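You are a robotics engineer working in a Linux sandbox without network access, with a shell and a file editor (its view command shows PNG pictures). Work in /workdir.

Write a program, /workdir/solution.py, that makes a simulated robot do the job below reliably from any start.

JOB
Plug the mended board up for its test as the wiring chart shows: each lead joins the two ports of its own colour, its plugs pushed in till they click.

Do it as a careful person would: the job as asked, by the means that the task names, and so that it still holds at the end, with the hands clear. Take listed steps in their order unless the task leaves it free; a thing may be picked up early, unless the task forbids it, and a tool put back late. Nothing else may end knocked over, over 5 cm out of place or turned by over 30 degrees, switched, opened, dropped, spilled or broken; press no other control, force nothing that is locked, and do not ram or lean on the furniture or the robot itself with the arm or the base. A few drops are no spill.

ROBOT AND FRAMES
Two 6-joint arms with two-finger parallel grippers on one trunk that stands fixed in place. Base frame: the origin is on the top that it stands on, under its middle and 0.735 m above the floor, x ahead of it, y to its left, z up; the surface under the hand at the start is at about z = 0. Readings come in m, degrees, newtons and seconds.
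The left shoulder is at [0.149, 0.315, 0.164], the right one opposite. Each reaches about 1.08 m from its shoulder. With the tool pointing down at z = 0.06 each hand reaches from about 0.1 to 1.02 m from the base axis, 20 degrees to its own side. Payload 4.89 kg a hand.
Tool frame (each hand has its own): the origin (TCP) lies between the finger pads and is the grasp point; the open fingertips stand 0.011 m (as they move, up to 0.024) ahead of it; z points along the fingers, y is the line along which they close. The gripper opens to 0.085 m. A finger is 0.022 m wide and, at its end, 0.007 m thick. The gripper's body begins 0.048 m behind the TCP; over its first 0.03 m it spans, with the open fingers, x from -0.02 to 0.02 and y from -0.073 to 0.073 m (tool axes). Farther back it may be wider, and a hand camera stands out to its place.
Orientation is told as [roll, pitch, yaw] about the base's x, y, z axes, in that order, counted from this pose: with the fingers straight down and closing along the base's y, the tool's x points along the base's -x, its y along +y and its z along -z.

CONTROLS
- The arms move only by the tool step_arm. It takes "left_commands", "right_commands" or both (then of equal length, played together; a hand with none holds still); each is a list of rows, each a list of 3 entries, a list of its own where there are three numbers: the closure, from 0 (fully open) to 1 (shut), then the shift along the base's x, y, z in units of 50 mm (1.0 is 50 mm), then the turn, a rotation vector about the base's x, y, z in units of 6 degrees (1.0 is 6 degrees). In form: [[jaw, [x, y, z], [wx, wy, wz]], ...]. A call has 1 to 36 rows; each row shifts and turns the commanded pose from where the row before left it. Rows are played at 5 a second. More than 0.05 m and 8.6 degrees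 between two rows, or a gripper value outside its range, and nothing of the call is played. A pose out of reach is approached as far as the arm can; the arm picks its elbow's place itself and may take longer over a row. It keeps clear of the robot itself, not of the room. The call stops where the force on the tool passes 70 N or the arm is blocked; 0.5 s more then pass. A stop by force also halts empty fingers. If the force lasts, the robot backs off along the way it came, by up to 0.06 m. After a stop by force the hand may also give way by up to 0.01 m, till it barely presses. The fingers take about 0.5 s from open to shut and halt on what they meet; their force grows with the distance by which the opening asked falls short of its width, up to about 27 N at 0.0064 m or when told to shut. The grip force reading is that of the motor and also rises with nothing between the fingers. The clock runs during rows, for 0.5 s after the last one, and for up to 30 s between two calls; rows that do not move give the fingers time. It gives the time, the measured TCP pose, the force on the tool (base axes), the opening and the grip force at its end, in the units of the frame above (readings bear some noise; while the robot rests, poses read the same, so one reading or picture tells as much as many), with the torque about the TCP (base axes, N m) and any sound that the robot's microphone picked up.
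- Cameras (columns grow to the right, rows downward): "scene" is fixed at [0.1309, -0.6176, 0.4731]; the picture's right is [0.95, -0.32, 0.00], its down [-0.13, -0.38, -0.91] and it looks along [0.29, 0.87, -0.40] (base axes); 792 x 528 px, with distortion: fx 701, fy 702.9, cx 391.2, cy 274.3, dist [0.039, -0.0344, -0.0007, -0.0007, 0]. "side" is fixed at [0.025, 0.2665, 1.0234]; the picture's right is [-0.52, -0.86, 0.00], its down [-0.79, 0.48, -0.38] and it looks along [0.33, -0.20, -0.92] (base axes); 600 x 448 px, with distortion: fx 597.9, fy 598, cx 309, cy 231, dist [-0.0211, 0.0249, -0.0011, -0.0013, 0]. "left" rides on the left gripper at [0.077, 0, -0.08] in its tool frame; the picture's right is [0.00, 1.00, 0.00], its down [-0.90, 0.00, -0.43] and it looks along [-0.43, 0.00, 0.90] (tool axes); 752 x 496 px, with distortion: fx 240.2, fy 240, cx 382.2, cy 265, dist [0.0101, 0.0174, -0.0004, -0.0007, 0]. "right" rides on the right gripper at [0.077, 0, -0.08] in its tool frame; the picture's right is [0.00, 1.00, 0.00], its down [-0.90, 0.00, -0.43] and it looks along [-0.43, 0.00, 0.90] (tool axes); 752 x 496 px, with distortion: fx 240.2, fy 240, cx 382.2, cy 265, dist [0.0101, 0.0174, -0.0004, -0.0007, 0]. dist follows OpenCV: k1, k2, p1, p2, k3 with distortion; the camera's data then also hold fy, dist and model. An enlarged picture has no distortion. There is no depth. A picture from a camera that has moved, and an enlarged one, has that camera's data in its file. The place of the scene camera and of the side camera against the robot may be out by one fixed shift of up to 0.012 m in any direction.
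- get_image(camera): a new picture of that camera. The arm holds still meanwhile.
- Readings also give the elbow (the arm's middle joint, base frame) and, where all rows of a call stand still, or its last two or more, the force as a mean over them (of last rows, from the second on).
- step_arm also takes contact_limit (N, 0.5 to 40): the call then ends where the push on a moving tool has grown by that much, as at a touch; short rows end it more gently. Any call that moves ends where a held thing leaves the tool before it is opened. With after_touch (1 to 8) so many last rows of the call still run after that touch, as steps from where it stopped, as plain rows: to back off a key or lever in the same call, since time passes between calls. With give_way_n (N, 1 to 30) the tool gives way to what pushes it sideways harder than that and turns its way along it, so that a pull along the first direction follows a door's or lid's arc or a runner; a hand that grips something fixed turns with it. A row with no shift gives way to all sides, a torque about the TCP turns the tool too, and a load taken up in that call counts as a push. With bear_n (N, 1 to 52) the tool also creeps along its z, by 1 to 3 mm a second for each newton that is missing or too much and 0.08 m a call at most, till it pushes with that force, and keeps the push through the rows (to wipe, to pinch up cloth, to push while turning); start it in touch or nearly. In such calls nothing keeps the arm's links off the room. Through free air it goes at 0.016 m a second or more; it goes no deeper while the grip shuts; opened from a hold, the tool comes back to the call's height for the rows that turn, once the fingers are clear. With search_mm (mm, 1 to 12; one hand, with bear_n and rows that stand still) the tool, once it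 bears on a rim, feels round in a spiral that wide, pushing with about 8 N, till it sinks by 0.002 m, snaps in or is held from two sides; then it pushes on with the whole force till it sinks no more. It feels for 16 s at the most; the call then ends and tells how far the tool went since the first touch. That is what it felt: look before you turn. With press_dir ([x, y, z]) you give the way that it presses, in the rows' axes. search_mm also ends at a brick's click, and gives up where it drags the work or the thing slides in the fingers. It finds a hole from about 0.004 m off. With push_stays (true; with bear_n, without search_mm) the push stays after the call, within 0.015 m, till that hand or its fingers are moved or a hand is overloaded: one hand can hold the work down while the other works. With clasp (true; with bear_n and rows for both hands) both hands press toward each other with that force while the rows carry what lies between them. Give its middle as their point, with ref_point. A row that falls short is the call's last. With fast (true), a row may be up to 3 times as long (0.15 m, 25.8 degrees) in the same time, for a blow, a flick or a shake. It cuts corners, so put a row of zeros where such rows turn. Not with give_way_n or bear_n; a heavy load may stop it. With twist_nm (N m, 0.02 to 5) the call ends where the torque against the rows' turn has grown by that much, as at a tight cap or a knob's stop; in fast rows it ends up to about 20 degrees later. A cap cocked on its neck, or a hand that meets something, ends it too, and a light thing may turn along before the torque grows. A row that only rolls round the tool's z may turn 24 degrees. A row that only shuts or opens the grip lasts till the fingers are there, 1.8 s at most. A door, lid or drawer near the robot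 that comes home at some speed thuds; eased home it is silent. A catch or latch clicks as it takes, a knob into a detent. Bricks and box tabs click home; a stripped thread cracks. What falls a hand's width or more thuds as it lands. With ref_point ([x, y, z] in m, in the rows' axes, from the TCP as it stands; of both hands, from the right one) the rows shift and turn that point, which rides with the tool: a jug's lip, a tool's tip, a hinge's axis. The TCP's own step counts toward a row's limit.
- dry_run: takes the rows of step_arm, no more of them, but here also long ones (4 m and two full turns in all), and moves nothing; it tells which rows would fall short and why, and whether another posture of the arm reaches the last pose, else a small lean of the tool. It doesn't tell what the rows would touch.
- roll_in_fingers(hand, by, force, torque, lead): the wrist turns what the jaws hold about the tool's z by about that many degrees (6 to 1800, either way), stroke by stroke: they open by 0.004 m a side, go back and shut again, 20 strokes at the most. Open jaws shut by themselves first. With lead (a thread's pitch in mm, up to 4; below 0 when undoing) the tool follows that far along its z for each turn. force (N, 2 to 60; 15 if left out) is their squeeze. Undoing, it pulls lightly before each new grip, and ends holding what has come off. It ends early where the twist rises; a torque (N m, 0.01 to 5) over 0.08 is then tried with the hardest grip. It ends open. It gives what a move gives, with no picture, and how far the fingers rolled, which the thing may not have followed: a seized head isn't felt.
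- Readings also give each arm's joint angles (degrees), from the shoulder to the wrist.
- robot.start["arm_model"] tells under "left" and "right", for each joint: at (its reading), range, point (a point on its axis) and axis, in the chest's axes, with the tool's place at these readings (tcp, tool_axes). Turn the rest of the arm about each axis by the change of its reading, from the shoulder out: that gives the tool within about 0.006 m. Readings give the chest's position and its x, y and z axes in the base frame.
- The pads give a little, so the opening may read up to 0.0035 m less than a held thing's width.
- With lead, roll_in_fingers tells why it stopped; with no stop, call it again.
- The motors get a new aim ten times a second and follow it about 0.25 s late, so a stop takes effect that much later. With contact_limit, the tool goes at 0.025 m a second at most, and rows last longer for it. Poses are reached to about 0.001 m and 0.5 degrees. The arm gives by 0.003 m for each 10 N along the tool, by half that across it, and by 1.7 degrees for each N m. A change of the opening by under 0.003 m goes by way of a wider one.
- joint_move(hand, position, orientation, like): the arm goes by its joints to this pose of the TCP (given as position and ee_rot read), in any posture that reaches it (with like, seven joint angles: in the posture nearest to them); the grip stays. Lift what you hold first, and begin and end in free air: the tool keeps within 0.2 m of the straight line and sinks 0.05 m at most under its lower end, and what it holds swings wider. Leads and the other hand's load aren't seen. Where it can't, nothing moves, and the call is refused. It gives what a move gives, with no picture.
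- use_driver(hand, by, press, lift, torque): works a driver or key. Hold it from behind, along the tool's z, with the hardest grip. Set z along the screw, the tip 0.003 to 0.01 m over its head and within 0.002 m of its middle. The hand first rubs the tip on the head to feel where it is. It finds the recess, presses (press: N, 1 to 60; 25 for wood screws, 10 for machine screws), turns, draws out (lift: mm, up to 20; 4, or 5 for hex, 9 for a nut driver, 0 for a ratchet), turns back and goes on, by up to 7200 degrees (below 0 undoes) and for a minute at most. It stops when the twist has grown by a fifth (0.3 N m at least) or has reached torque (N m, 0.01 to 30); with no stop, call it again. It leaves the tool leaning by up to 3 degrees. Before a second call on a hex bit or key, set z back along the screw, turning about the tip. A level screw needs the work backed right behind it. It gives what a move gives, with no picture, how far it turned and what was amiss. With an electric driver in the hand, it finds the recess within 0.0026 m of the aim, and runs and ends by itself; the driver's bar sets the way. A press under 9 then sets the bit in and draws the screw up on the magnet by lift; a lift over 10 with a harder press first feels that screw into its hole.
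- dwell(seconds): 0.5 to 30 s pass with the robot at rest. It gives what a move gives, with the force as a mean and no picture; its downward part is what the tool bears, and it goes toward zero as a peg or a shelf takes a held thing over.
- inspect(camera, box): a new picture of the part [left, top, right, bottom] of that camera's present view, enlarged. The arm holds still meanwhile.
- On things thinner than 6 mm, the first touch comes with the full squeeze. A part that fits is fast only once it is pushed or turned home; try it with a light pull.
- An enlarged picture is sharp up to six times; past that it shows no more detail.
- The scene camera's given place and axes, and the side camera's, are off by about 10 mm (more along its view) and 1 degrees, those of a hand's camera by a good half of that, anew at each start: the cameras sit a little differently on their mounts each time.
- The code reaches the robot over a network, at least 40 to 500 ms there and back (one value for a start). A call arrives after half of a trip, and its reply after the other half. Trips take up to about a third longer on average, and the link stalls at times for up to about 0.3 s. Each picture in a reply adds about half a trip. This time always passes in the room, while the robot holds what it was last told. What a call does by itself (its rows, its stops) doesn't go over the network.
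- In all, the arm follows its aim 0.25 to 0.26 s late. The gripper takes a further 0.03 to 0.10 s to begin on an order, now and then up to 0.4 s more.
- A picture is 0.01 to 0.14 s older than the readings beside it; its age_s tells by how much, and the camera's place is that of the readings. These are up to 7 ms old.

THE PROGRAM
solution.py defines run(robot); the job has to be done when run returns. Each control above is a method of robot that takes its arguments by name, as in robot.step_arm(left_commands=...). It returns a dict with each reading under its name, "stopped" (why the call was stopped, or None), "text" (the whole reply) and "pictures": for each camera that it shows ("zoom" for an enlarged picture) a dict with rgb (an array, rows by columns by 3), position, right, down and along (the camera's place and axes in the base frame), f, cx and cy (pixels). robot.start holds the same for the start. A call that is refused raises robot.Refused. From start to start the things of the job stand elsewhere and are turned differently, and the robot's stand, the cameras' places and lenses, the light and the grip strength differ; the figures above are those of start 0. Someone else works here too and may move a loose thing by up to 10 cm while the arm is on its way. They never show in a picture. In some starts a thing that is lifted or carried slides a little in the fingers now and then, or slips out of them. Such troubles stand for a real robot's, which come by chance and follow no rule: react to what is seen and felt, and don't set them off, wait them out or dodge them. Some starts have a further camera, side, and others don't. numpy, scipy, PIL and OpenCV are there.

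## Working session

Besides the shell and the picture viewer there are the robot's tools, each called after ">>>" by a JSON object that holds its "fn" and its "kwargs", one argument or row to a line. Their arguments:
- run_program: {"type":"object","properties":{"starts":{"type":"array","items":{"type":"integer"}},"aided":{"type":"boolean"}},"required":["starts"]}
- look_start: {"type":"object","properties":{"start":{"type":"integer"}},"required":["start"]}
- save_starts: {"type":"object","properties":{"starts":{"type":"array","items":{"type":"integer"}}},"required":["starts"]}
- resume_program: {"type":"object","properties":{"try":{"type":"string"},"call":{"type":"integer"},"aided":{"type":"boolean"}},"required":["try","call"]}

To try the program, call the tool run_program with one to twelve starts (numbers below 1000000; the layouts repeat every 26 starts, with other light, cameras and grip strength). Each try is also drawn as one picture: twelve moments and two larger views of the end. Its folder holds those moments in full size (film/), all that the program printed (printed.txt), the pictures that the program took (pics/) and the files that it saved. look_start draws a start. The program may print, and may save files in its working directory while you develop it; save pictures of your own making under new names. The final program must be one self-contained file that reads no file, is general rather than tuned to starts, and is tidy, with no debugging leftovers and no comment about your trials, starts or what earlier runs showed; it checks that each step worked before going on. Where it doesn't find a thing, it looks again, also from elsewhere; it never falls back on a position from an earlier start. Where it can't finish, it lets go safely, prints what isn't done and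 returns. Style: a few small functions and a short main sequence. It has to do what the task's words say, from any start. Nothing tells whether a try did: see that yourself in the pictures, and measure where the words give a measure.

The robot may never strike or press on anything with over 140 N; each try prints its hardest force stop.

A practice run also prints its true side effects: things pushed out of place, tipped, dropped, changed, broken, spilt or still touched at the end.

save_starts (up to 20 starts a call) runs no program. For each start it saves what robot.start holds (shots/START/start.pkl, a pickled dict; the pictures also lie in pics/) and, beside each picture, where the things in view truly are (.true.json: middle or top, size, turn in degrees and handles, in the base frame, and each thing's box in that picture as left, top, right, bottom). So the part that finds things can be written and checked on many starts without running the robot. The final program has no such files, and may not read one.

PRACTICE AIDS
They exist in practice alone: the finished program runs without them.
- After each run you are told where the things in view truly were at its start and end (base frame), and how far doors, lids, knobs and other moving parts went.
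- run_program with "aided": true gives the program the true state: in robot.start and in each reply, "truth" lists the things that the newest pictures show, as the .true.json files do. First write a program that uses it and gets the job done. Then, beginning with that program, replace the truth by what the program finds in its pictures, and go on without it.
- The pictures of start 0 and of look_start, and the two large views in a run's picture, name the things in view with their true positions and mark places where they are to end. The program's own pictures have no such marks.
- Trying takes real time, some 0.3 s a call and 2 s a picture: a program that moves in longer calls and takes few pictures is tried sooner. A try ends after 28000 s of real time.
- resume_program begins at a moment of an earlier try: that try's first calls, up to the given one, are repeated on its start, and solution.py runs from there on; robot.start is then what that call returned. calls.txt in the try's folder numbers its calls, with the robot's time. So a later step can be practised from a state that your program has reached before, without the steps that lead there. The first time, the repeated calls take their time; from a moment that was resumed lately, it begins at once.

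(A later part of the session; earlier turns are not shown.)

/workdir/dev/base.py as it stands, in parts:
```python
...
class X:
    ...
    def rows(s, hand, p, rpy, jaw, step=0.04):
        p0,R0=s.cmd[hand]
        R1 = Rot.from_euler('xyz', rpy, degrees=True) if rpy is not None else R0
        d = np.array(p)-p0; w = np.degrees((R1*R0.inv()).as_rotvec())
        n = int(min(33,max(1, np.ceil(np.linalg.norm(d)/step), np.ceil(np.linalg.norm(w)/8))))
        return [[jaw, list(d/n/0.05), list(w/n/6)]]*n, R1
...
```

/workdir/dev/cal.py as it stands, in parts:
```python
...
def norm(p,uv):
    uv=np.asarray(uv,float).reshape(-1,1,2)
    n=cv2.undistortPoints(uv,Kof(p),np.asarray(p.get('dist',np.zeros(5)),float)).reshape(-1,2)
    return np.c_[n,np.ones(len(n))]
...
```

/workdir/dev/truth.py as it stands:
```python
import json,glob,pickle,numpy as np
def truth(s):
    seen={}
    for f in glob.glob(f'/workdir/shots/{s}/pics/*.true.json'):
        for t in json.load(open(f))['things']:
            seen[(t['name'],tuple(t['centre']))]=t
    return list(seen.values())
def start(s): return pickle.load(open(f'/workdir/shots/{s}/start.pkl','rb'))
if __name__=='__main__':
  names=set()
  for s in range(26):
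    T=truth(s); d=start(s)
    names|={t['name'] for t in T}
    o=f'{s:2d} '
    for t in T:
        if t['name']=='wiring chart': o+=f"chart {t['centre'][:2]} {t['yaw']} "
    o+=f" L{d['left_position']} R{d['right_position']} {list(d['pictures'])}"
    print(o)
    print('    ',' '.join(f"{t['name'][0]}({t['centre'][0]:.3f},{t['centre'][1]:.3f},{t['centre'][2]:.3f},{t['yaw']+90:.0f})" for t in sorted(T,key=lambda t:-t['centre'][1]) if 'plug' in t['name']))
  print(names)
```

View /workdir/dev/m2.png

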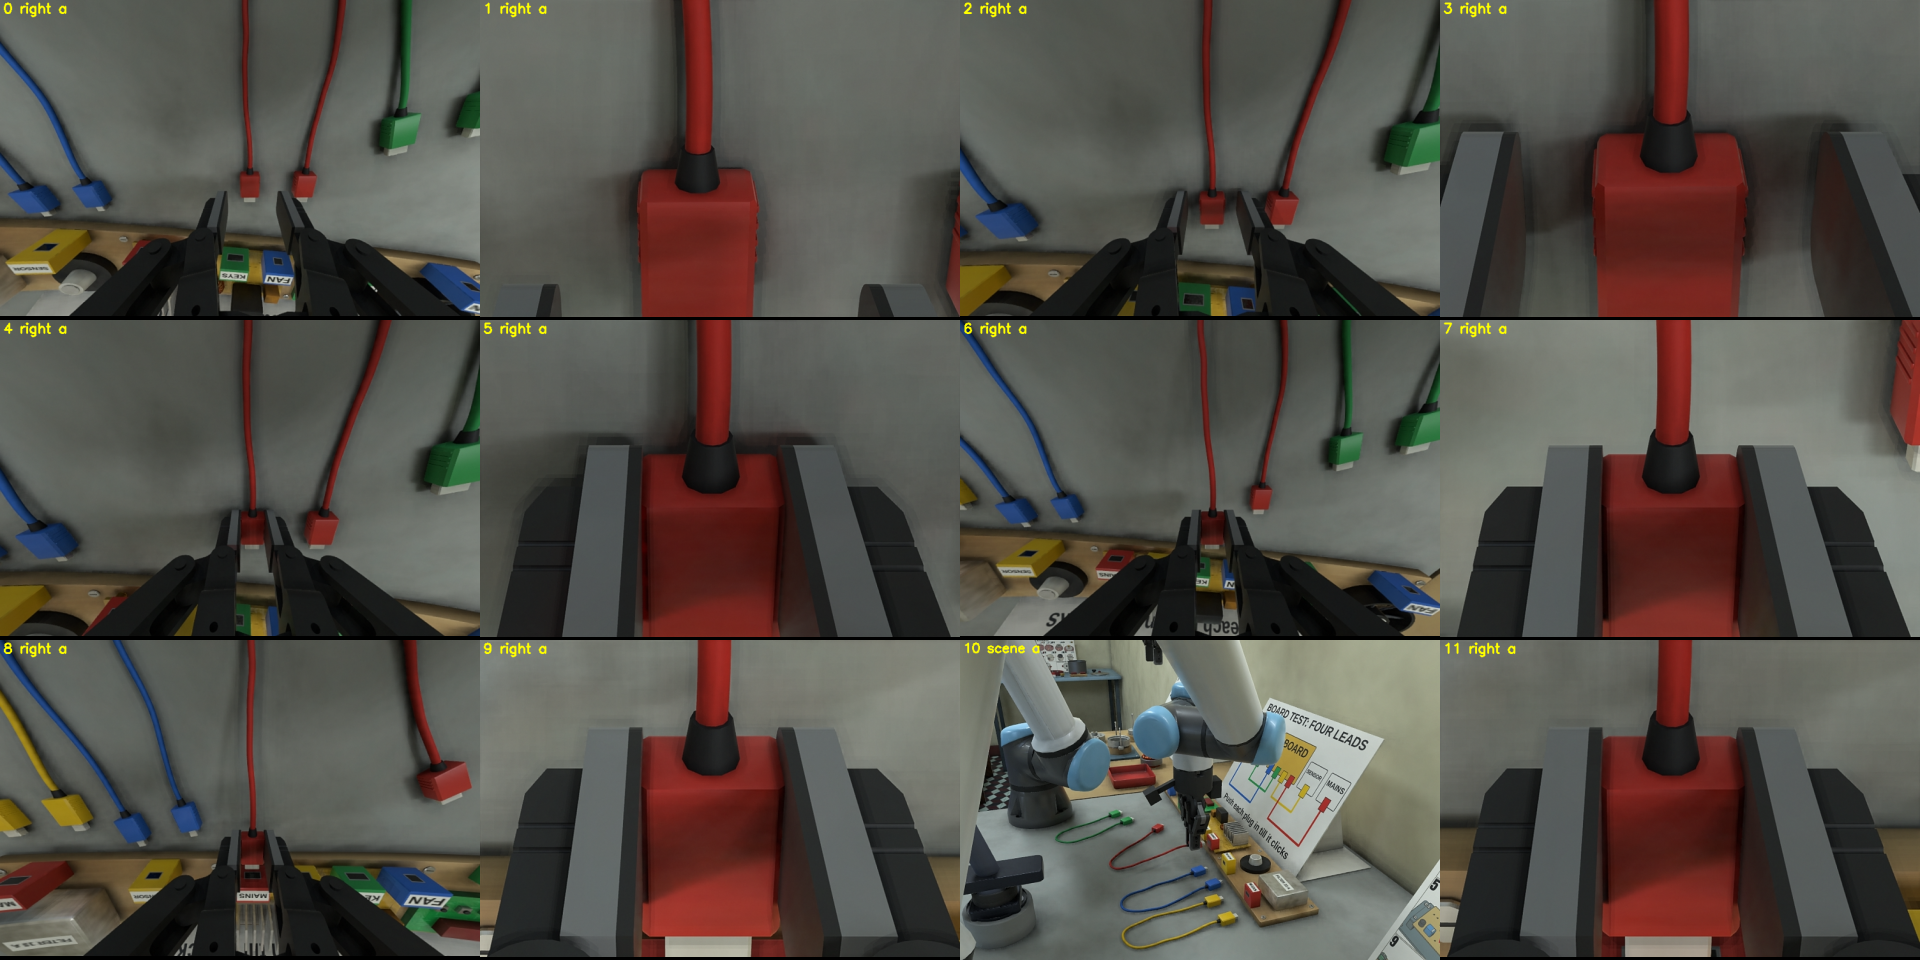

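View /workdir/dev/m1.png

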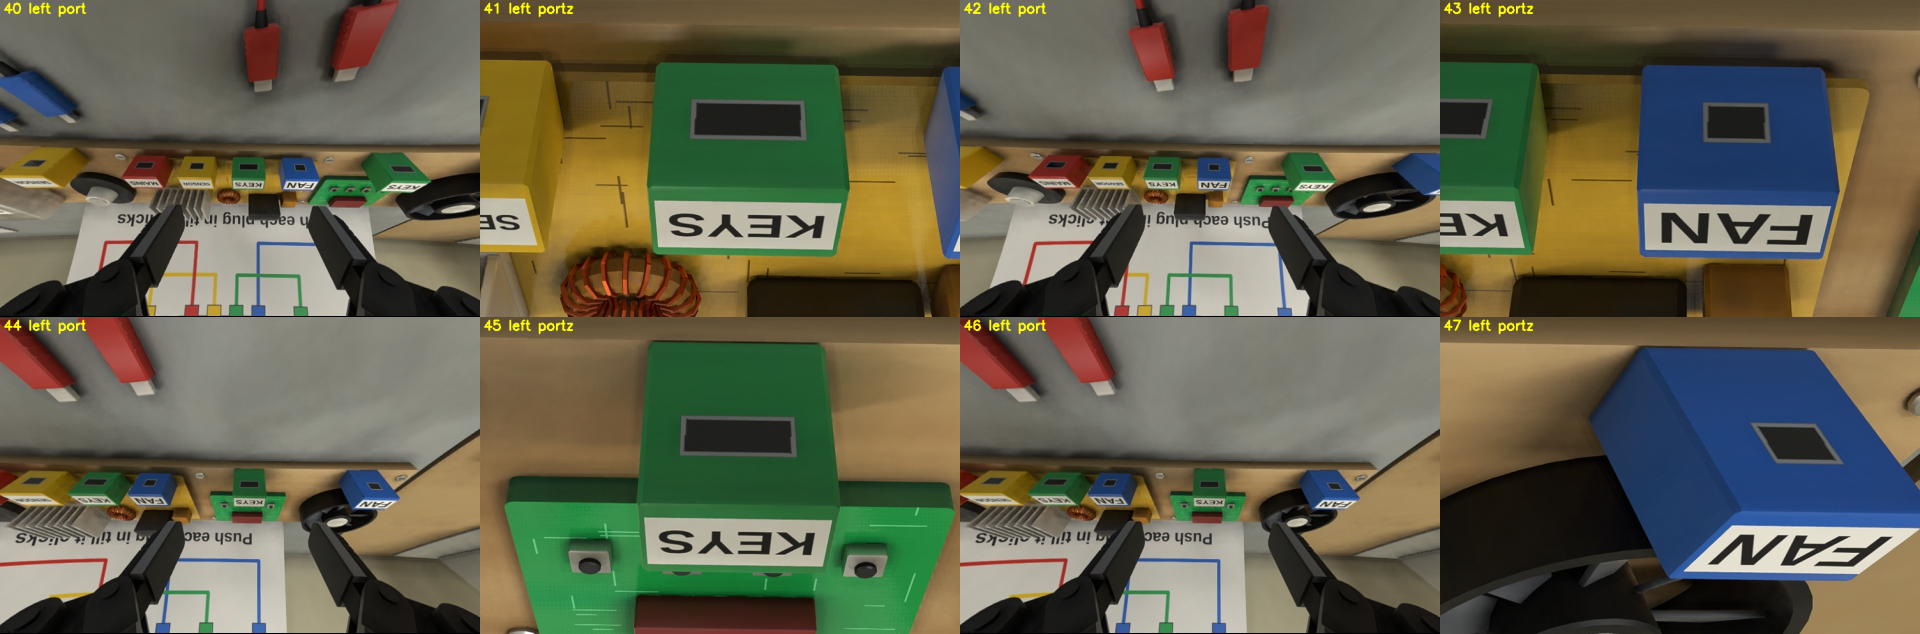

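```bash
cd /workdir; grep -v SURVEY runs/010_start0/printed.txt | cut -c1-150 | sed -n 14,52p; python3 - <<'E'
import sys; sys.path.insert(0,'dev')
from truth import *
for s in range(26):
    T=truth(s); d=start(s); p=d['pictures']['left']
    print(s,sorted({t['centre'][2] for t in T if 'plug' in t['name']}),d['chest position'],np.round(d['chest axes'][0],3),round(p['f'],1),round(p['cx'],1),round(p['cy'],1),p['rgb'].shape,d['left_position'],d['left_ee_rot'],d['right_position'])
E
```

```text
163.0 left move [ 0.3849 -0.0852  0.0517] None -> [0.3721, -0.0852, 0.0513] [-0.2, -0.2, 0.0] F [-0.6, 0.3, -0.6] M [-0.01, 0.0, -0.01] w 0.0181 26.7 
red
182.8 left move [0.3847 0.104  0.0531] None -> [0.3667, 0.103, 0.0525] [-0.2, 0.6, 0.0] F [-1.3, 1.5, -3.9] M [0.04, 0.09, 0.04] w 0.0178 27.1 stopped
0 [0.006] [-0.0001, 0.0, 0.1639] [ 1. -0.  0.] 240.2 382.2 265.0 (496, 752, 3) [0.3858, 0.5197, 0.3549] [0.0, 0.0, 0.0] [0.4747, 0.0135, 0.3216]
1 [0.006] [0.0001, -0.0, 0.164] [ 1. -0.  0.] 240.2 382.2 265.0 (496, 752, 3) [0.5394, 0.5736, 0.2924] [0.0, 0.0, 0.0] [0.4746, 0.0042, 0.2575]
2 [0.006] [-0.0, -0.0, 0.1643] [1. 0. 0.] 240.2 382.2 265.0 (496, 752, 3) [0.3805, 0.4689, 0.2547] [0.0, 0.0, 0.0] [0.3844, 0.0558, 0.286]
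3 [0.006] [0.0001, -0.0, 0.1638] [ 1. -0.  0.] 240.2 382.2 265.0 (496, 752, 3) [0.4496, 0.5471, 0.2569] [0.0, 0.0, 0.0] [0.3864, 0.0425, 0.3009]
4 [0.006, 0.007] [-0.0001, -0.0001, 0.164] [ 1. -0.  0.] 240.2 382.2 265.0 (496, 752, 3) [0.5184, 0.6132, 0.2551] [0.0, -0.1, 0.0] [0.4735, 0.0396, 0.2633]
5 [0.006] [-0.0002, 0.0001, 0.164] [1. 0. 0.] 240.2 382.2 265.0 (496, 752, 3) [0.4803, 0.5039, 0.2824] [0.0, 0.0, 0.0] [0.4742, 0.0197, 0.3168]
6 [0.006] [-0.0001, 0.0001, 0.164] [ 1. -0.  0.] 240.2 382.2 265.0 (496, 752, 3) [0.4242, 0.6277, 0.2932] [0.0, 0.0, 0.0] [0.4735, 0.0349, 0.2549]
7 [0.006] [0.0001, -0.0001, 0.1641] [ 1. -0.  0.] 240.2 382.2 265.0 (496, 752, 3) [0.4456, 0.6745, 0.2654] [0.0, -0.1, 0.0] [0.4744, 0.0162, 0.2563]
8 [0.006] [-0.0001, -0.0, 0.164] [ 1. -0.  0.] 240.2 382.2 265.0 (496, 752, 3) [0.4513, 0.5481, 0.3414] [0.0, 0.0, 0.0] [0.4654, 0.0931, 0.2822]
9 [0.006] [0.0, 0.0, 0.1638] [ 1. -0.  0.] 240.2 382.2 265.0 (496, 752, 3) [0.3869, 0.5942, 0.2705] [0.0, 0.0, 0.0] [0.3866, 0.0375, 0.3357]
10 [0.006] [-0.0, 0.0001, 0.1639] [ 1. -0.  0.] 240.2 382.2 265.0 (496, 752, 3) [0.4289, 0.5816, 0.3318] [0.0, 0.0, 0.0] [0.4682, 0.0779, 0.3547]
11 [0.006] [-0.0, -0.0001, 0.164] [ 1. -0.  0.] 240.2 382.2 265.0 (496, 752, 3) [0.4954, 0.5161, 0.3251] [0.0, 0.0, 0.0] [0.4749, 0.0118, 0.2858]
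12 [0.006] [0.0, 0.0, 0.1639] [ 1. -0.  0.] 240.2 382.2 265.0 (496, 752, 3) [0.3807, 0.5025, 0.3006] [0.0, 0.0, 0.0] [0.4729, 0.0441, 0.2736]
13 [0.006] [0.0001, -0.0, 0.1641] [1. 0. 0.] 240.2 382.2 265.0 (496, 752, 3) [0.3621, 0.5351, 0.3368] [0.0, 0.0, 0.0] [0.4738, 0.0269, 0.3014]
14 [0.006, 0.007] [0.0, 0.0002, 0.1641] [ 1. -0.  0.] 240.2 382.2 265.0 (496, 752, 3) [0.461, 0.5711, 0.3226] [0.0, 0.0, 0.0] [0.3887, 0.0048, 0.353]
15 [0.006] [-0.0001, -0.0, 0.164] [1. 0. 0.] 240.2 382.2 265.0 (496, 752, 3) [0.3714, 0.5302, 0.3545] [0.0, 0.0, 0.0] [0.4668, 0.0853, 0.3332]
16 [0.006] [-0.0001, 0.0, 0.1643] [ 1. -0.  0.] 240.2 382.2 265.0 (496, 752, 3) [0.5255, 0.5992, 0.2845] [0.0, 0.0, 0.0] [0.4743, 0.0215, 0.3172]
17 [0.006] [0.0, 0.0, 0.1639] [ 1. -0.  0.] 240.2 382.2 265.0 (496, 752, 3) [0.435, 0.6164, 0.317] [0.0, 0.0, 0.0] [0.4746, 0.0122, 0.2595]
18 [0.006] [0.0002, 0.0, 0.164] [ 1. -0.  0.] 240.2 382.2 265.0 (496, 752, 3) [0.397, 0.5913, 0.3126] [0.1, 0.0, 0.0] [0.3877, 0.0262, 0.3513]
19 [0.006] [-0.0002, -0.0001, 0.1639] [ 1. -0.  0.] 240.2 382.2 265.0 (496, 752, 3) [0.1739, 0.8143, 0.3595] [-0.1, 0.0, 0.0] [0.467, 0.0862, 0.3286]
20 [0.006] [-0.0001, -0.0001, 0.1638] [ 1. -0.  0.] 240.2 382.2 265.0 (496, 752, 3) [0.5081, 0.5343, 0.3222] [0.0, 0.0, 0.0] [0.4749, 0.0072, 0.2886]
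21 [0.006] [-0.0002, 0.0001, 0.1641] [ 1. -0.  0.] 240.2 382.2 265.0 (496, 752, 3) [0.4755, 0.6467, 0.3472] [0.0, 0.0, 0.0] [0.471, 0.0599, 0.2918]
22 [0.006] [0.0, 0.0001, 0.1641] [ 1. -0.  0.] 240.2 382.2 265.0 (496, 752, 3) [0.4549, 0.5245, 0.311] [0.0, 0.0, 0.0] [0.384, 0.0597, 0.3088]
23 [0.006] [0.0, 0.0001, 0.164] [ 1. -0.  0.] 240.2 382.2 265.0 (496, 752, 3) [0.5132, 0.6244, 0.3088] [0.0, 0.0, 0.0] [0.3884, 0.0092, 0.3603]
24 [0.006] [0.0001, -0.0001, 0.164] [1. 0. 0.] 240.2 382.2 265.0 (496, 752, 3) [0.311, 0.7834, 0.3326] [0.0, 0.0, 0.0] [0.3852, 0.047, 0.349]
25 [0.006, 0.007] [0.0002, -0.0, 0.164] [1. 0. 0.] 240.2 382.2 265.0 (496, 752, 3) [0.4676, 0.6085, 0.3059] [0.0, 0.0, 0.0] [0.4736, 0.0313, 0.2637]
```

```bash
mkdir -p /workdir/dev/p; cd /workdir; cat > dev/p/vis0.py <<'E'
import cv2
import numpy as np
from scipy.ndimage import gaussian_filter1d, map_coordinates, maximum_filter
from scipy.optimize import least_squares
from scipy.spatial.transform import Rotation

HUES = {"green": (136, 28, 0.28), "blue": (218, 22, 0.33), "yellow": (48, 9, 0.58), "red": (1, 16, 0.38)}
MM = 0.001
LABEL_Z, LABEL_BACK, LABEL_SIZE = 0.0443, 0.0102, (0.0122, 0.0261)
SLOT_Z, SLOT_HEIGHT = 0.0325, 0.0075
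SLOT_WIDTH = {"red": 0.0141, "yellow": 0.0118, "green": 0.0166, "blue": 0.0096}


def turn(yaw=0.0, pitch=0.0, roll=0.0):
    return Rotation.from_euler("xyz", [roll, pitch, yaw], degrees=True)


class View:
    def __init__(self, picture, mount):
        self.picture, self.rgb = picture, picture["rgb"].astype(np.float32)
        self.place(mount)

    def place(self, mount):
        p = self.picture
        axes = Rotation.from_matrix(np.array([p["right"], p["down"], p["along"]]).T)
        self.origin = p["position"] + axes.apply(mount[:3])
        self.axes = (axes * Rotation.from_rotvec(mount[3:6])).as_matrix()
        return self

    def project(self, points):
        p = self.picture
        local = (np.asarray(points) - self.origin) @ self.axes
        x, y = np.moveaxis(local[..., :2] / np.maximum(local[..., 2:], MM), -1, 0)
        k1, k2, p1, p2, k3 = p.get("dist", np.zeros(5))
        r = np.minimum(x * x + y * y, 6.0)
        gain = 1 + r * (k1 + r * (k2 + r * k3))
        x, y = x * gain + 2 * p1 * x * y + p2 * (r + 2 * x * x), y * gain + 2 * p2 * x * y + p1 * (r + 2 * y * y)
        return np.stack([p["cx"] + p["f"] * x, p["cy"] + p.get("fy", p["f"]) * y], -1)

    def from_above(self, corner, size, z):
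        x, y = np.mgrid[:size[0], :size[1]] * MM
        pixels = self.project(np.stack([corner[0] + x, corner[1] + y, z + 0 * x], -1))
        return cv2.remap(self.rgb, pixels.astype(np.float32), None, cv2.INTER_LINEAR)


def colour_masks(rgb):
    hue, saturation, value = cv2.split(cv2.cvtColor(rgb, cv2.COLOR_RGB2HSV))
    return {name: ((abs((hue - h + 180) % 360 - 180) < dh) & (saturation > s) & (value > 30)).astype(np.float32)
            for name, (h, dh, s) in HUES.items()}


def box_mean(image, rows, cols):
    """Mean of the image over the given row and column offsets (inclusive) from each pixel."""
    n = max(map(abs, rows + cols))
    kernel = np.zeros((2 * n + 1, 2 * n + 1), np.float32)
    kernel[n + rows[0]:n + rows[1] + 1, n + cols[0]:n + cols[1] + 1] = 1
    return cv2.filter2D(image, -1, kernel / kernel.sum())


def peaks(score, least, apart):
    found = np.argwhere((score == maximum_filter(score, 2 * apart + 1)) & (score > least))
    return sorted(map(tuple, found), key=lambda at: -score[at])


def find_labels(view):
    corner = np.array([0.25, -0.35])
    top = view.from_above(corner, (400, 1150), LABEL_Z)
    white = top.min(2) / np.percentile(view.rgb.min(2), 60)
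    label = box_mean(white, (-6, 6), (-13, 13))
    around = [box_mean(white, (-6, 6), (15, 18)), box_mean(white, (-6, 6), (-18, -15)),
              box_mean(white, (-11, -8), (-13, 13)), box_mean(white, (8, 10), (-13, 13))]
    contrast = label - np.mean(around, 0)
    out = []
    for name, mask in colour_masks(top).items():
        score = contrast * (box_mean(mask, (-12, -8), (-11, 11)) > 0.5) * (label > 1.2 * np.max(around, 0))
        out += [(name, corner + np.array(at) * MM, score[at]) for at in peaks(score, 0.2, 20)]
    return out
E
cat > dev/t_lab.py <<'E'
import sys,pickle; sys.path[:0]=['dev','dev/p']
from vis0 import *; from truth import *
for s in range(26):
    d=start(s); T=truth(s); ch=[t for t in T if t['name']=='wiring chart'][0]['centre']
    for cam in ('right',):
        L=find_labels(View(d['pictures'][cam],np.zeros(6)))
        print(s,' '.join(f"{n[0]}({(p[0]-ch[0]+.19)*1000:.0f},{(p[1]-ch[1])*1000:.0f}|{sc:.2f})" for n,p,sc in sorted(L,key=lambda l:l[1][1])))
S=pickle.load(open('runs/004_start0/shots.pkl','rb'))
for s in S:
    if s['tag'] in('cal2','port') and s['cam']=='left':
        L=find_labels(View(s,np.zeros(6)))
        print(' '.join(f"{n[0]}({(p[0]-.4)*1000:.0f},{(p[1]-.17)*1000:.0f}|{sc:.2f})" for n,p,sc in sorted(L,key=lambda l:l[1][1])))
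E
python3 dev/t_lab.py
```

```text
0 b(-79,-516|0.27) b(-75,-471|0.57) r(-2,-246|0.98) r(-3,-54|0.87) b(-4,82|0.56) g(37,148|0.31) g(-4,167|0.71)
1 r(-17,-241|1.14) y(-18,-135|1.02) r(-19,-50|1.08) g(-19,38|0.98) b(-19,82|0.74) g(15,144|0.28) g(-20,166|0.85) b(-10,244|0.30)
2 y(-165,-582|0.25) y(-119,-581|0.33) b(-119,-574|0.28) b(-89,-498|0.64) r(-15,-283|0.99) y(-15,-181|0.85) r(-15,-99|0.99) y(-15,-56|1.08) g(-15,-13|0.90) b(-15,31|0.65) g(15,92|0.24) g(-15,112|0.82) b(-15,215|0.78)
3 b(-90,-483|0.74) r(-12,-258|1.19) y(-12,-152|1.05) r(-11,-67|1.16) g(-11,21|1.02) b(-10,65|0.72) g(26,131|0.25) g(-10,148|0.80) b(-8,253|0.76)
4 b(-80,-450|0.71) r(-11,-245|1.01) r(-12,-51|0.99) g(-13,38|0.76) g(26,151|0.32) g(-13,172|0.72)
5 b(-80,-476|0.68) r(-5,-252|1.11) y(-5,-147|0.99) r(-5,-63|1.07) g(-5,25|0.93) g(194,60|0.56) b(-5,69|0.63) g(33,135|0.25) g(-5,152|0.76) b(-4,257|0.76)
6 b(-74,-444|0.89) r(-6,-247|1.01) r(-8,-57|1.09) g(31,144|0.29) g(-10,165|0.70)
7 b(-77,-464|0.78) r(-6,-259|0.97) r(-6,-67|0.99) g(-6,22|0.92) b(-6,67|0.66) g(36,128|0.24) g(-6,152|0.75)
8 b(-77,-395|0.21) r(-6,-235|0.98) y(-5,-129|0.57) r(-7,-49|0.87) g(-7,38|0.79) g(32,151|0.26)Traceback (most recent call last):
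  File "/workdir/dev/t_lab.py", line 4, in <module>
    d=start(s); T=truth(s); ch=[t for t in T if t['name']=='wiring chart'][0]['centre']
                               ~~~~~~~~~~~~~~~~~~~~~~~~~~~~~~~~~~~~~~~~~~~^^^
IndexError: list index out of range
```

```bash
cd /workdir; for r in 007 008; do grep -v SURVEY runs/${r}_start0/printed.txt | cut -c1-135 | sed -n 8,36p; echo; done
```

```text
43.2 right move [0.361  0.1051 0.0523] [0, 0, 0] -> [0.3616, 0.1055, 0.0534] [0.1, -0.4, 0.1] F [0.3, 0.2, 0.1] M [0.01, -0.01, -0.01] 
44.4 right move [0.361  0.1051 0.0523] [0, 0, 0] -> [0.3607, 0.1051, 0.0525] [-0.2, 0.3, 0.1] F [0.4, -1.3, -1.3] M [-0.01, 0.01, 0.0] 
47.4 right move [0.385  0.1051 0.0523] None -> [0.3735, 0.1041, 0.0522] [0.0, 0.4, 0.1] F [-1.0, 0.0, -0.1] M [0.03, 0.02, -0.02] w 0.0
   truth [0.379, 0.104, 0.032] -90.0 90
49.0 right move [0.3595 0.1041 0.0522] None -> [0.3597, 0.1053, 0.0519] [0.0, 0.1, 0.0] F [0.6, 0.0, -0.4] M [0.01, 0.02, 0.02] w 0.017
--- 0 -1 (0, 0, 0)
50.2 right move [0.361  0.1041 0.0513] [0, 0, 0] -> [0.3608, 0.1052, 0.0507] [-0.2, -0.4, 0.0] F [-1.1, 0.1, 0.2] M [-0.02, -0.03, 0.01
51.5 right move [0.361  0.1041 0.0513] [0, 0, 0] -> [0.3603, 0.1041, 0.0506] [0.0, 0.1, -0.1] F [0.7, -0.3, -0.6] M [0.04, -0.01, -0.02
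54.4 right move [0.385  0.1041 0.0513] None -> [0.3732, 0.1041, 0.0517] [0.2, 0.4, 0.0] F [-1.3, 0.5, -0.7] M [0.01, 0.1, -0.02] w 0.01
   truth [0.379, 0.104, 0.032] -90.0 91
56.1 right move [0.3592 0.1041 0.0517] None -> [0.3595, 0.1036, 0.0518] [0.2, 0.3, 0.0] F [0.0, 0.7, -0.4] M [0.01, -0.04, -0.01] w 0.0
--- 0 1.5 (0, 0, 0)
57.5 right move [0.361  0.1041 0.0538] [0, 0, 0] -> [0.3612, 0.1035, 0.0533] [0.0, -0.2, 0.0] F [-0.4, 0.3, -1.0] M [0.0, 0.0, 0.03] w 
58.8 right move [0.361  0.1041 0.0538] [0, 0, 0] -> [0.3608, 0.1045, 0.0537] [0.0, -0.2, 0.0] F [-0.8, -0.7, -0.2] M [-0.04, 0.01, 0.01
60.8 right move [0.385  0.1041 0.0538] None -> [0.3654, 0.1049, 0.0541] [-0.2, 0.2, 0.1] F [-3.1, 0.0, 0.0] M [-0.02, 0.04, 0.02] w 0.0
   truth [0.371, 0.105, 0.034] -90.0 91
62.5 right move [0.3514 0.1049 0.0541] None -> [0.3517, 0.1051, 0.0535] [-0.2, 0.1, 0.1] F [0.9, -0.3, 0.2] M [0.02, -0.03, 0.0] w 0.01
--- -1.5 0 (0, 0, 0)
63.7 right move [0.361  0.1026 0.0523] [0, 0, 0] -> [0.3614, 0.1027, 0.0525] [0.1, -0.5, 0.1] F [-0.9, -0.5, -0.1] M [0.03, 0.01, 0.01]
64.9 right move [0.361  0.1026 0.0523] [0, 0, 0] -> [0.3605, 0.1018, 0.0526] [0.0, 0.3, -0.3] F [1.1, -1.0, -0.9] M [-0.01, 0.0, 0.05] 
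67.8 right move [0.385  0.1026 0.0523] None -> [0.3732, 0.1035, 0.0522] [0.2, 0.6, 0.1] F [0.1, 3.5, -0.2] M [0.05, 0.06, 0.05] w 0.017
   truth [0.379, 0.104, 0.032] -90.0 91
69.5 right move [0.3592 0.1035 0.0522] None -> [0.3592, 0.1022, 0.052] [0.0, 0.2, -0.4] F [-0.1, -0.3, 0.0] M [0.0, 0.0, 0.0] w 0.0179 
--- 0 0 (0, 0, 4)
70.8 right move [0.3611 0.1024 0.0523] [0, 0, 4] -> [0.3618, 0.1014, 0.0519] [-0.1, -0.3, 3.6] F [-0.7, 0.0, 0.1] M [-0.01, 0.01, -0.03
72.0 right move [0.3611 0.1024 0.0523] [0, 0, 4] -> [0.3608, 0.1017, 0.0529] [-0.1, -0.3, 4.1] F [0.5, 0.0, -1.0] M [-0.03, -0.04, 0.01
74.9 right move [0.3851 0.1024 0.0523] None -> [0.3728, 0.1025, 0.0521] [0.2, 0.3, 4.0] F [-1.9, -0.5, 0.4] M [0.0, 0.07, -0.05] w 0.01
   truth [0.378, 0.103, 0.032] -86.0 91
76.5 right move [0.3588 0.1025 0.0521] None -> [0.3588, 0.1022, 0.0525] [0.0, -0.2, 4.0] F [-1.0, -0.1, -0.3] M [0.0, 0.01, -0.02] w 0.

0.3  . . . . . . B B . .
0.33  . . . . . . . . . .
0.36  . . . . . . . . . .
0.39  . . . . . . . . . .
left z 0.026 yaw 35 ys [0.1, 0.15, 0.2, 0.25, 0.3, 0.35, 0.4, 0.45, 0.5, 0.55]
0.26  . . . . B B B B B B
0.3  . . . . . . B B . .
0.33  . . . . . . . . . .
0.36  . . . . . . . . . .
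left z 0.026 yaw -35 ys [0.1, 0.15, 0.2, 0.25, 0.3, 0.35, 0.4, 0.45, 0.5, 0.55]
0.26  . . . . B B B B B B
0.3  . . . . . . B B . .
0.33  . . . . . . . . . .
0.36  . . . . . . . . . .
left z 0.1 yaw 0 ys [0.1, 0.15, 0.2, 0.25, 0.3, 0.35, 0.4, 0.45, 0.5, 0.55]
0.26  . . . . . B . . . .
0.3  . . . . . . . . . .
0.33  . . . . . . . . . .
0.36  . . . . . . . . . .
35.4 left move [0.5 0.6 0.4] [0, 0, 0] -> [0.4987, 0.6015, 0.4] [-0.1, 0.0, 0.0] F [0.1, -0.1, -0.7] M [0.01, -0.03, 0.0] w 0.0851 0.1 
38.1 right move [0.36 0.1  0.15] [0, 0, 0] -> [0.3595, 0.1014, 0.15] [-0.3, 0.0, 0.0] F [0.6, -0.2, 0.5] M [0.0, 0.01, 0.01] w 0.0851 0
right z 0.026 yaw 0 ys [0.25, 0.3, 0.35, 0.4, 0.45, 0.5, 0.55]
0.18  O O O O O O O
0.22  O O O O O O O
0.26  O O O O O O O
0.3  O O O O O X X
0.36  . . . . . X X
0.42  . . . . X X X
every row is in reach
```

```bash
cd /workdir; cat > dev/p/arm0.py <<'E'


class Arm:
    def __init__(self, robot, hand):
        self.robot, self.hand, self.jaw = robot, hand, 0.0
        self.mount = np.zeros(6)
        self.read(robot.start)
        self.aim = self.position, self.rotation
        if self.grasp > 5: self.jaw = 1.0

    def read(self, reply):
        self.reply = reply
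        self.position = np.array(reply[f"{self.hand}_position"])
        self.rotation = Rotation.from_euler("xyz", reply[f"{self.hand}_ee_rot"], degrees=True)
        self.width = reply[f"{self.hand}_gripper_width"]
        self.grasp = reply[f"{self.hand}_grasp_force"]

    def move(self, position=None, rotation=None, jaw=None, step=0.04, rest=0, **options):
        position = self.aim[0] if position is None else np.array(position, float)
        rotation = self.aim[1] if rotation is None else rotation
        self.jaw = self.jaw if jaw is None else jaw
        shift, spin = position - self.aim[0], (rotation * self.aim[1].inv()).as_rotvec(degrees=True)
        n = int(min(36 - rest, np.ceil(max(np.linalg.norm(shift) / step, np.linalg.norm(spin) / 8, 1))))
        rows = [[self.jaw, list(shift / n / 0.05), list(spin / n / 6)]] * n + [[self.jaw, [0] * 3, [0] * 3]] * rest
        self.read(self.robot.step_arm(**{f"{self.hand}_commands": rows}, **options))
        arrived = not self.reply["stopped"] and "out of reach" not in self.reply["text"]
        print('MV', self.reply['time_s'], position.round(4), ((self.position-position)*1000).round(1), (self.rotation*rotation.inv()).as_rotvec(degrees=True).round(1), self.width, arrived, self.reply[f"{self.hand}_contact_force"],
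              [l[:90] for l in self.reply['text'].split('\n') if not l.startswith(('left_','right_','chest','time_s')) and 'joints allow' not in l])
        self.aim = (position, rotation) if arrived else (self.position, self.rotation)
        return arrived

    def look(self, at=None, zoom=1.0, tag=''):
        if at is None:
            r = self.robot.get_image(camera=self.hand); p = r["pictures"][self.hand]
        else:
            pic = dict(self.robot.start["pictures"][self.hand])
            Rm = self.rotation * Rotation.from_euler('y', 180, degrees=True)
            pic.update(position=self.position + Rm.apply([0.077, 0, -0.08]), right=Rm.apply([0, 1, 0]), down=Rm.apply([-.9026, 0, -.4305]), along=Rm.apply([-.4305, 0, .9026]))
            c = View(pic, self.mount).project(at)
            half = np.array([376, 248]) / zoom
            c = np.clip(c, half, [752, 496] - half)
            r = self.robot.inspect(camera=self.hand, box=[int(round(v)) for v in (*(c - half), *(c + half))]); p = r["pictures"]["zoom"]
        p = dict(p); p.update(tag=tag, cam=self.hand, truth=r.get('truth'), tcp=self.position, rot=self.rotation.as_matrix(), width=self.width)
        SHOTS.append(p)
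        return View(p, self.mount)

SHOTS = []
E
cat dev/p/vis0.py dev/p/arm0.py - > solution.py <<'E'
import pickle
def plugs(T):
    out=[]
    for t in T:
        if t['name'].endswith(' plug'):
            col=t['name'][:-5]; lead=[l for l in T if l['name']==col+' lead']
            if not lead: continue
            c=np.array(t['centre']); a=np.radians(t['yaw']+90)
            e=min(lead[0]['corners'],key=lambda q:abs(np.linalg.norm(np.array(q)-c)-0.019))
            if (c-e)@[np.cos(a),np.sin(a),0]<0: a+=np.pi
            out.append((col,c,(np.degrees(a)+180)%360-180))
    return out
def run(robot):
    L,R=Arm(robot,'left'),Arm(robot,'right')
    R.move([0.35,-0.4,0.35])
    L.move([0.36,0.2,0.25],turn(),rest=2)
    v=L.look(tag='first'); T=v.picture['truth']
    ch=[t for t in T if t['name']=='wiring chart'][0]['centre']
    A=np.array([ch[0]-0.2,ch[1],0.044])
    for dy,yaw,pitch,roll in [(0,45,0,0),(0,0,-22,0),(-.03,-45,0,0),(-.05,0,0,25),(0,0,20,0),(.05,0,0,-25),(.15,0,0,0),(-.15,0,0,0)]:
        Rm=turn(yaw,pitch,roll)
        L.move(A+[0,dy,0]+Rm.apply([0.005,0,0.11]),Rm,rest=2); L.look(tag='cal'); L.look(A+[0.01,dy,0],2.5,tag='calz')
    L.move([0.33,0.17,0.27],turn(0,10),jaw=1,rest=2); T=L.look(tag='survey').picture['truth']
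    for col in ('yellow','blue','red','green'):
        c=sorted([p for p in plugs(T) if p[0]==col],key=lambda p:p[1][1])
        if not c: continue
        _,c,yaw=c[0]
        if np.hypot(c[0]-0.06,c[1]-0.42)<0.27: continue
        Rm=turn(yaw)
        L.move([*(c+Rm.apply([0.05,0,0]))[:2],0.1],Rm,jaw=0.6,rest=2); T=L.look(c,3,tag='close').picture['truth']
        c2=[p for p in plugs(T) if p[0]==col and np.linalg.norm(p[1]-c)<0.01]
        if c2:
            g=c+Rm.apply([-0.006,0,0.0195])
            L.move(g+[0,0,0.04]); L.move(g,step=0.01,contact_limit=12); L.move(jaw=1,rest=2)
            def inhand(): L.look(L.position+L.rotation.apply([0.004,0,-0.018]),4,tag='held')
            inhand()
            L.move(g+[0,0,0.05],step=0.02,rest=1); inhand()
            p=np.array([A[0]-0.012-0.025,A[1]+{'yellow':-.022,'blue':.066,'red':-.066,'green':.022}[col],0.052])
            L.move(p+[-0.02,0,0.025],turn(),step=0.02); L.move(p,rest=1); inhand()
            L.move(p+[-0.02,0,0.025]); L.move(g+[0,0,0.05],Rm,step=0.02); inhand()
            L.move(g+[0,0,0.002],step=0.01,contact_limit=10); L.move(jaw=0.6,rest=1); L.move(g+[0,0,0.08])
        L.move([0.33,0.17,0.27],turn(0,10),jaw=1,rest=2); T=L.look(tag='survey').picture['truth']
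    pickle.dump(SHOTS,open('shots.pkl','wb'))
E
```

```text
(no output)
```

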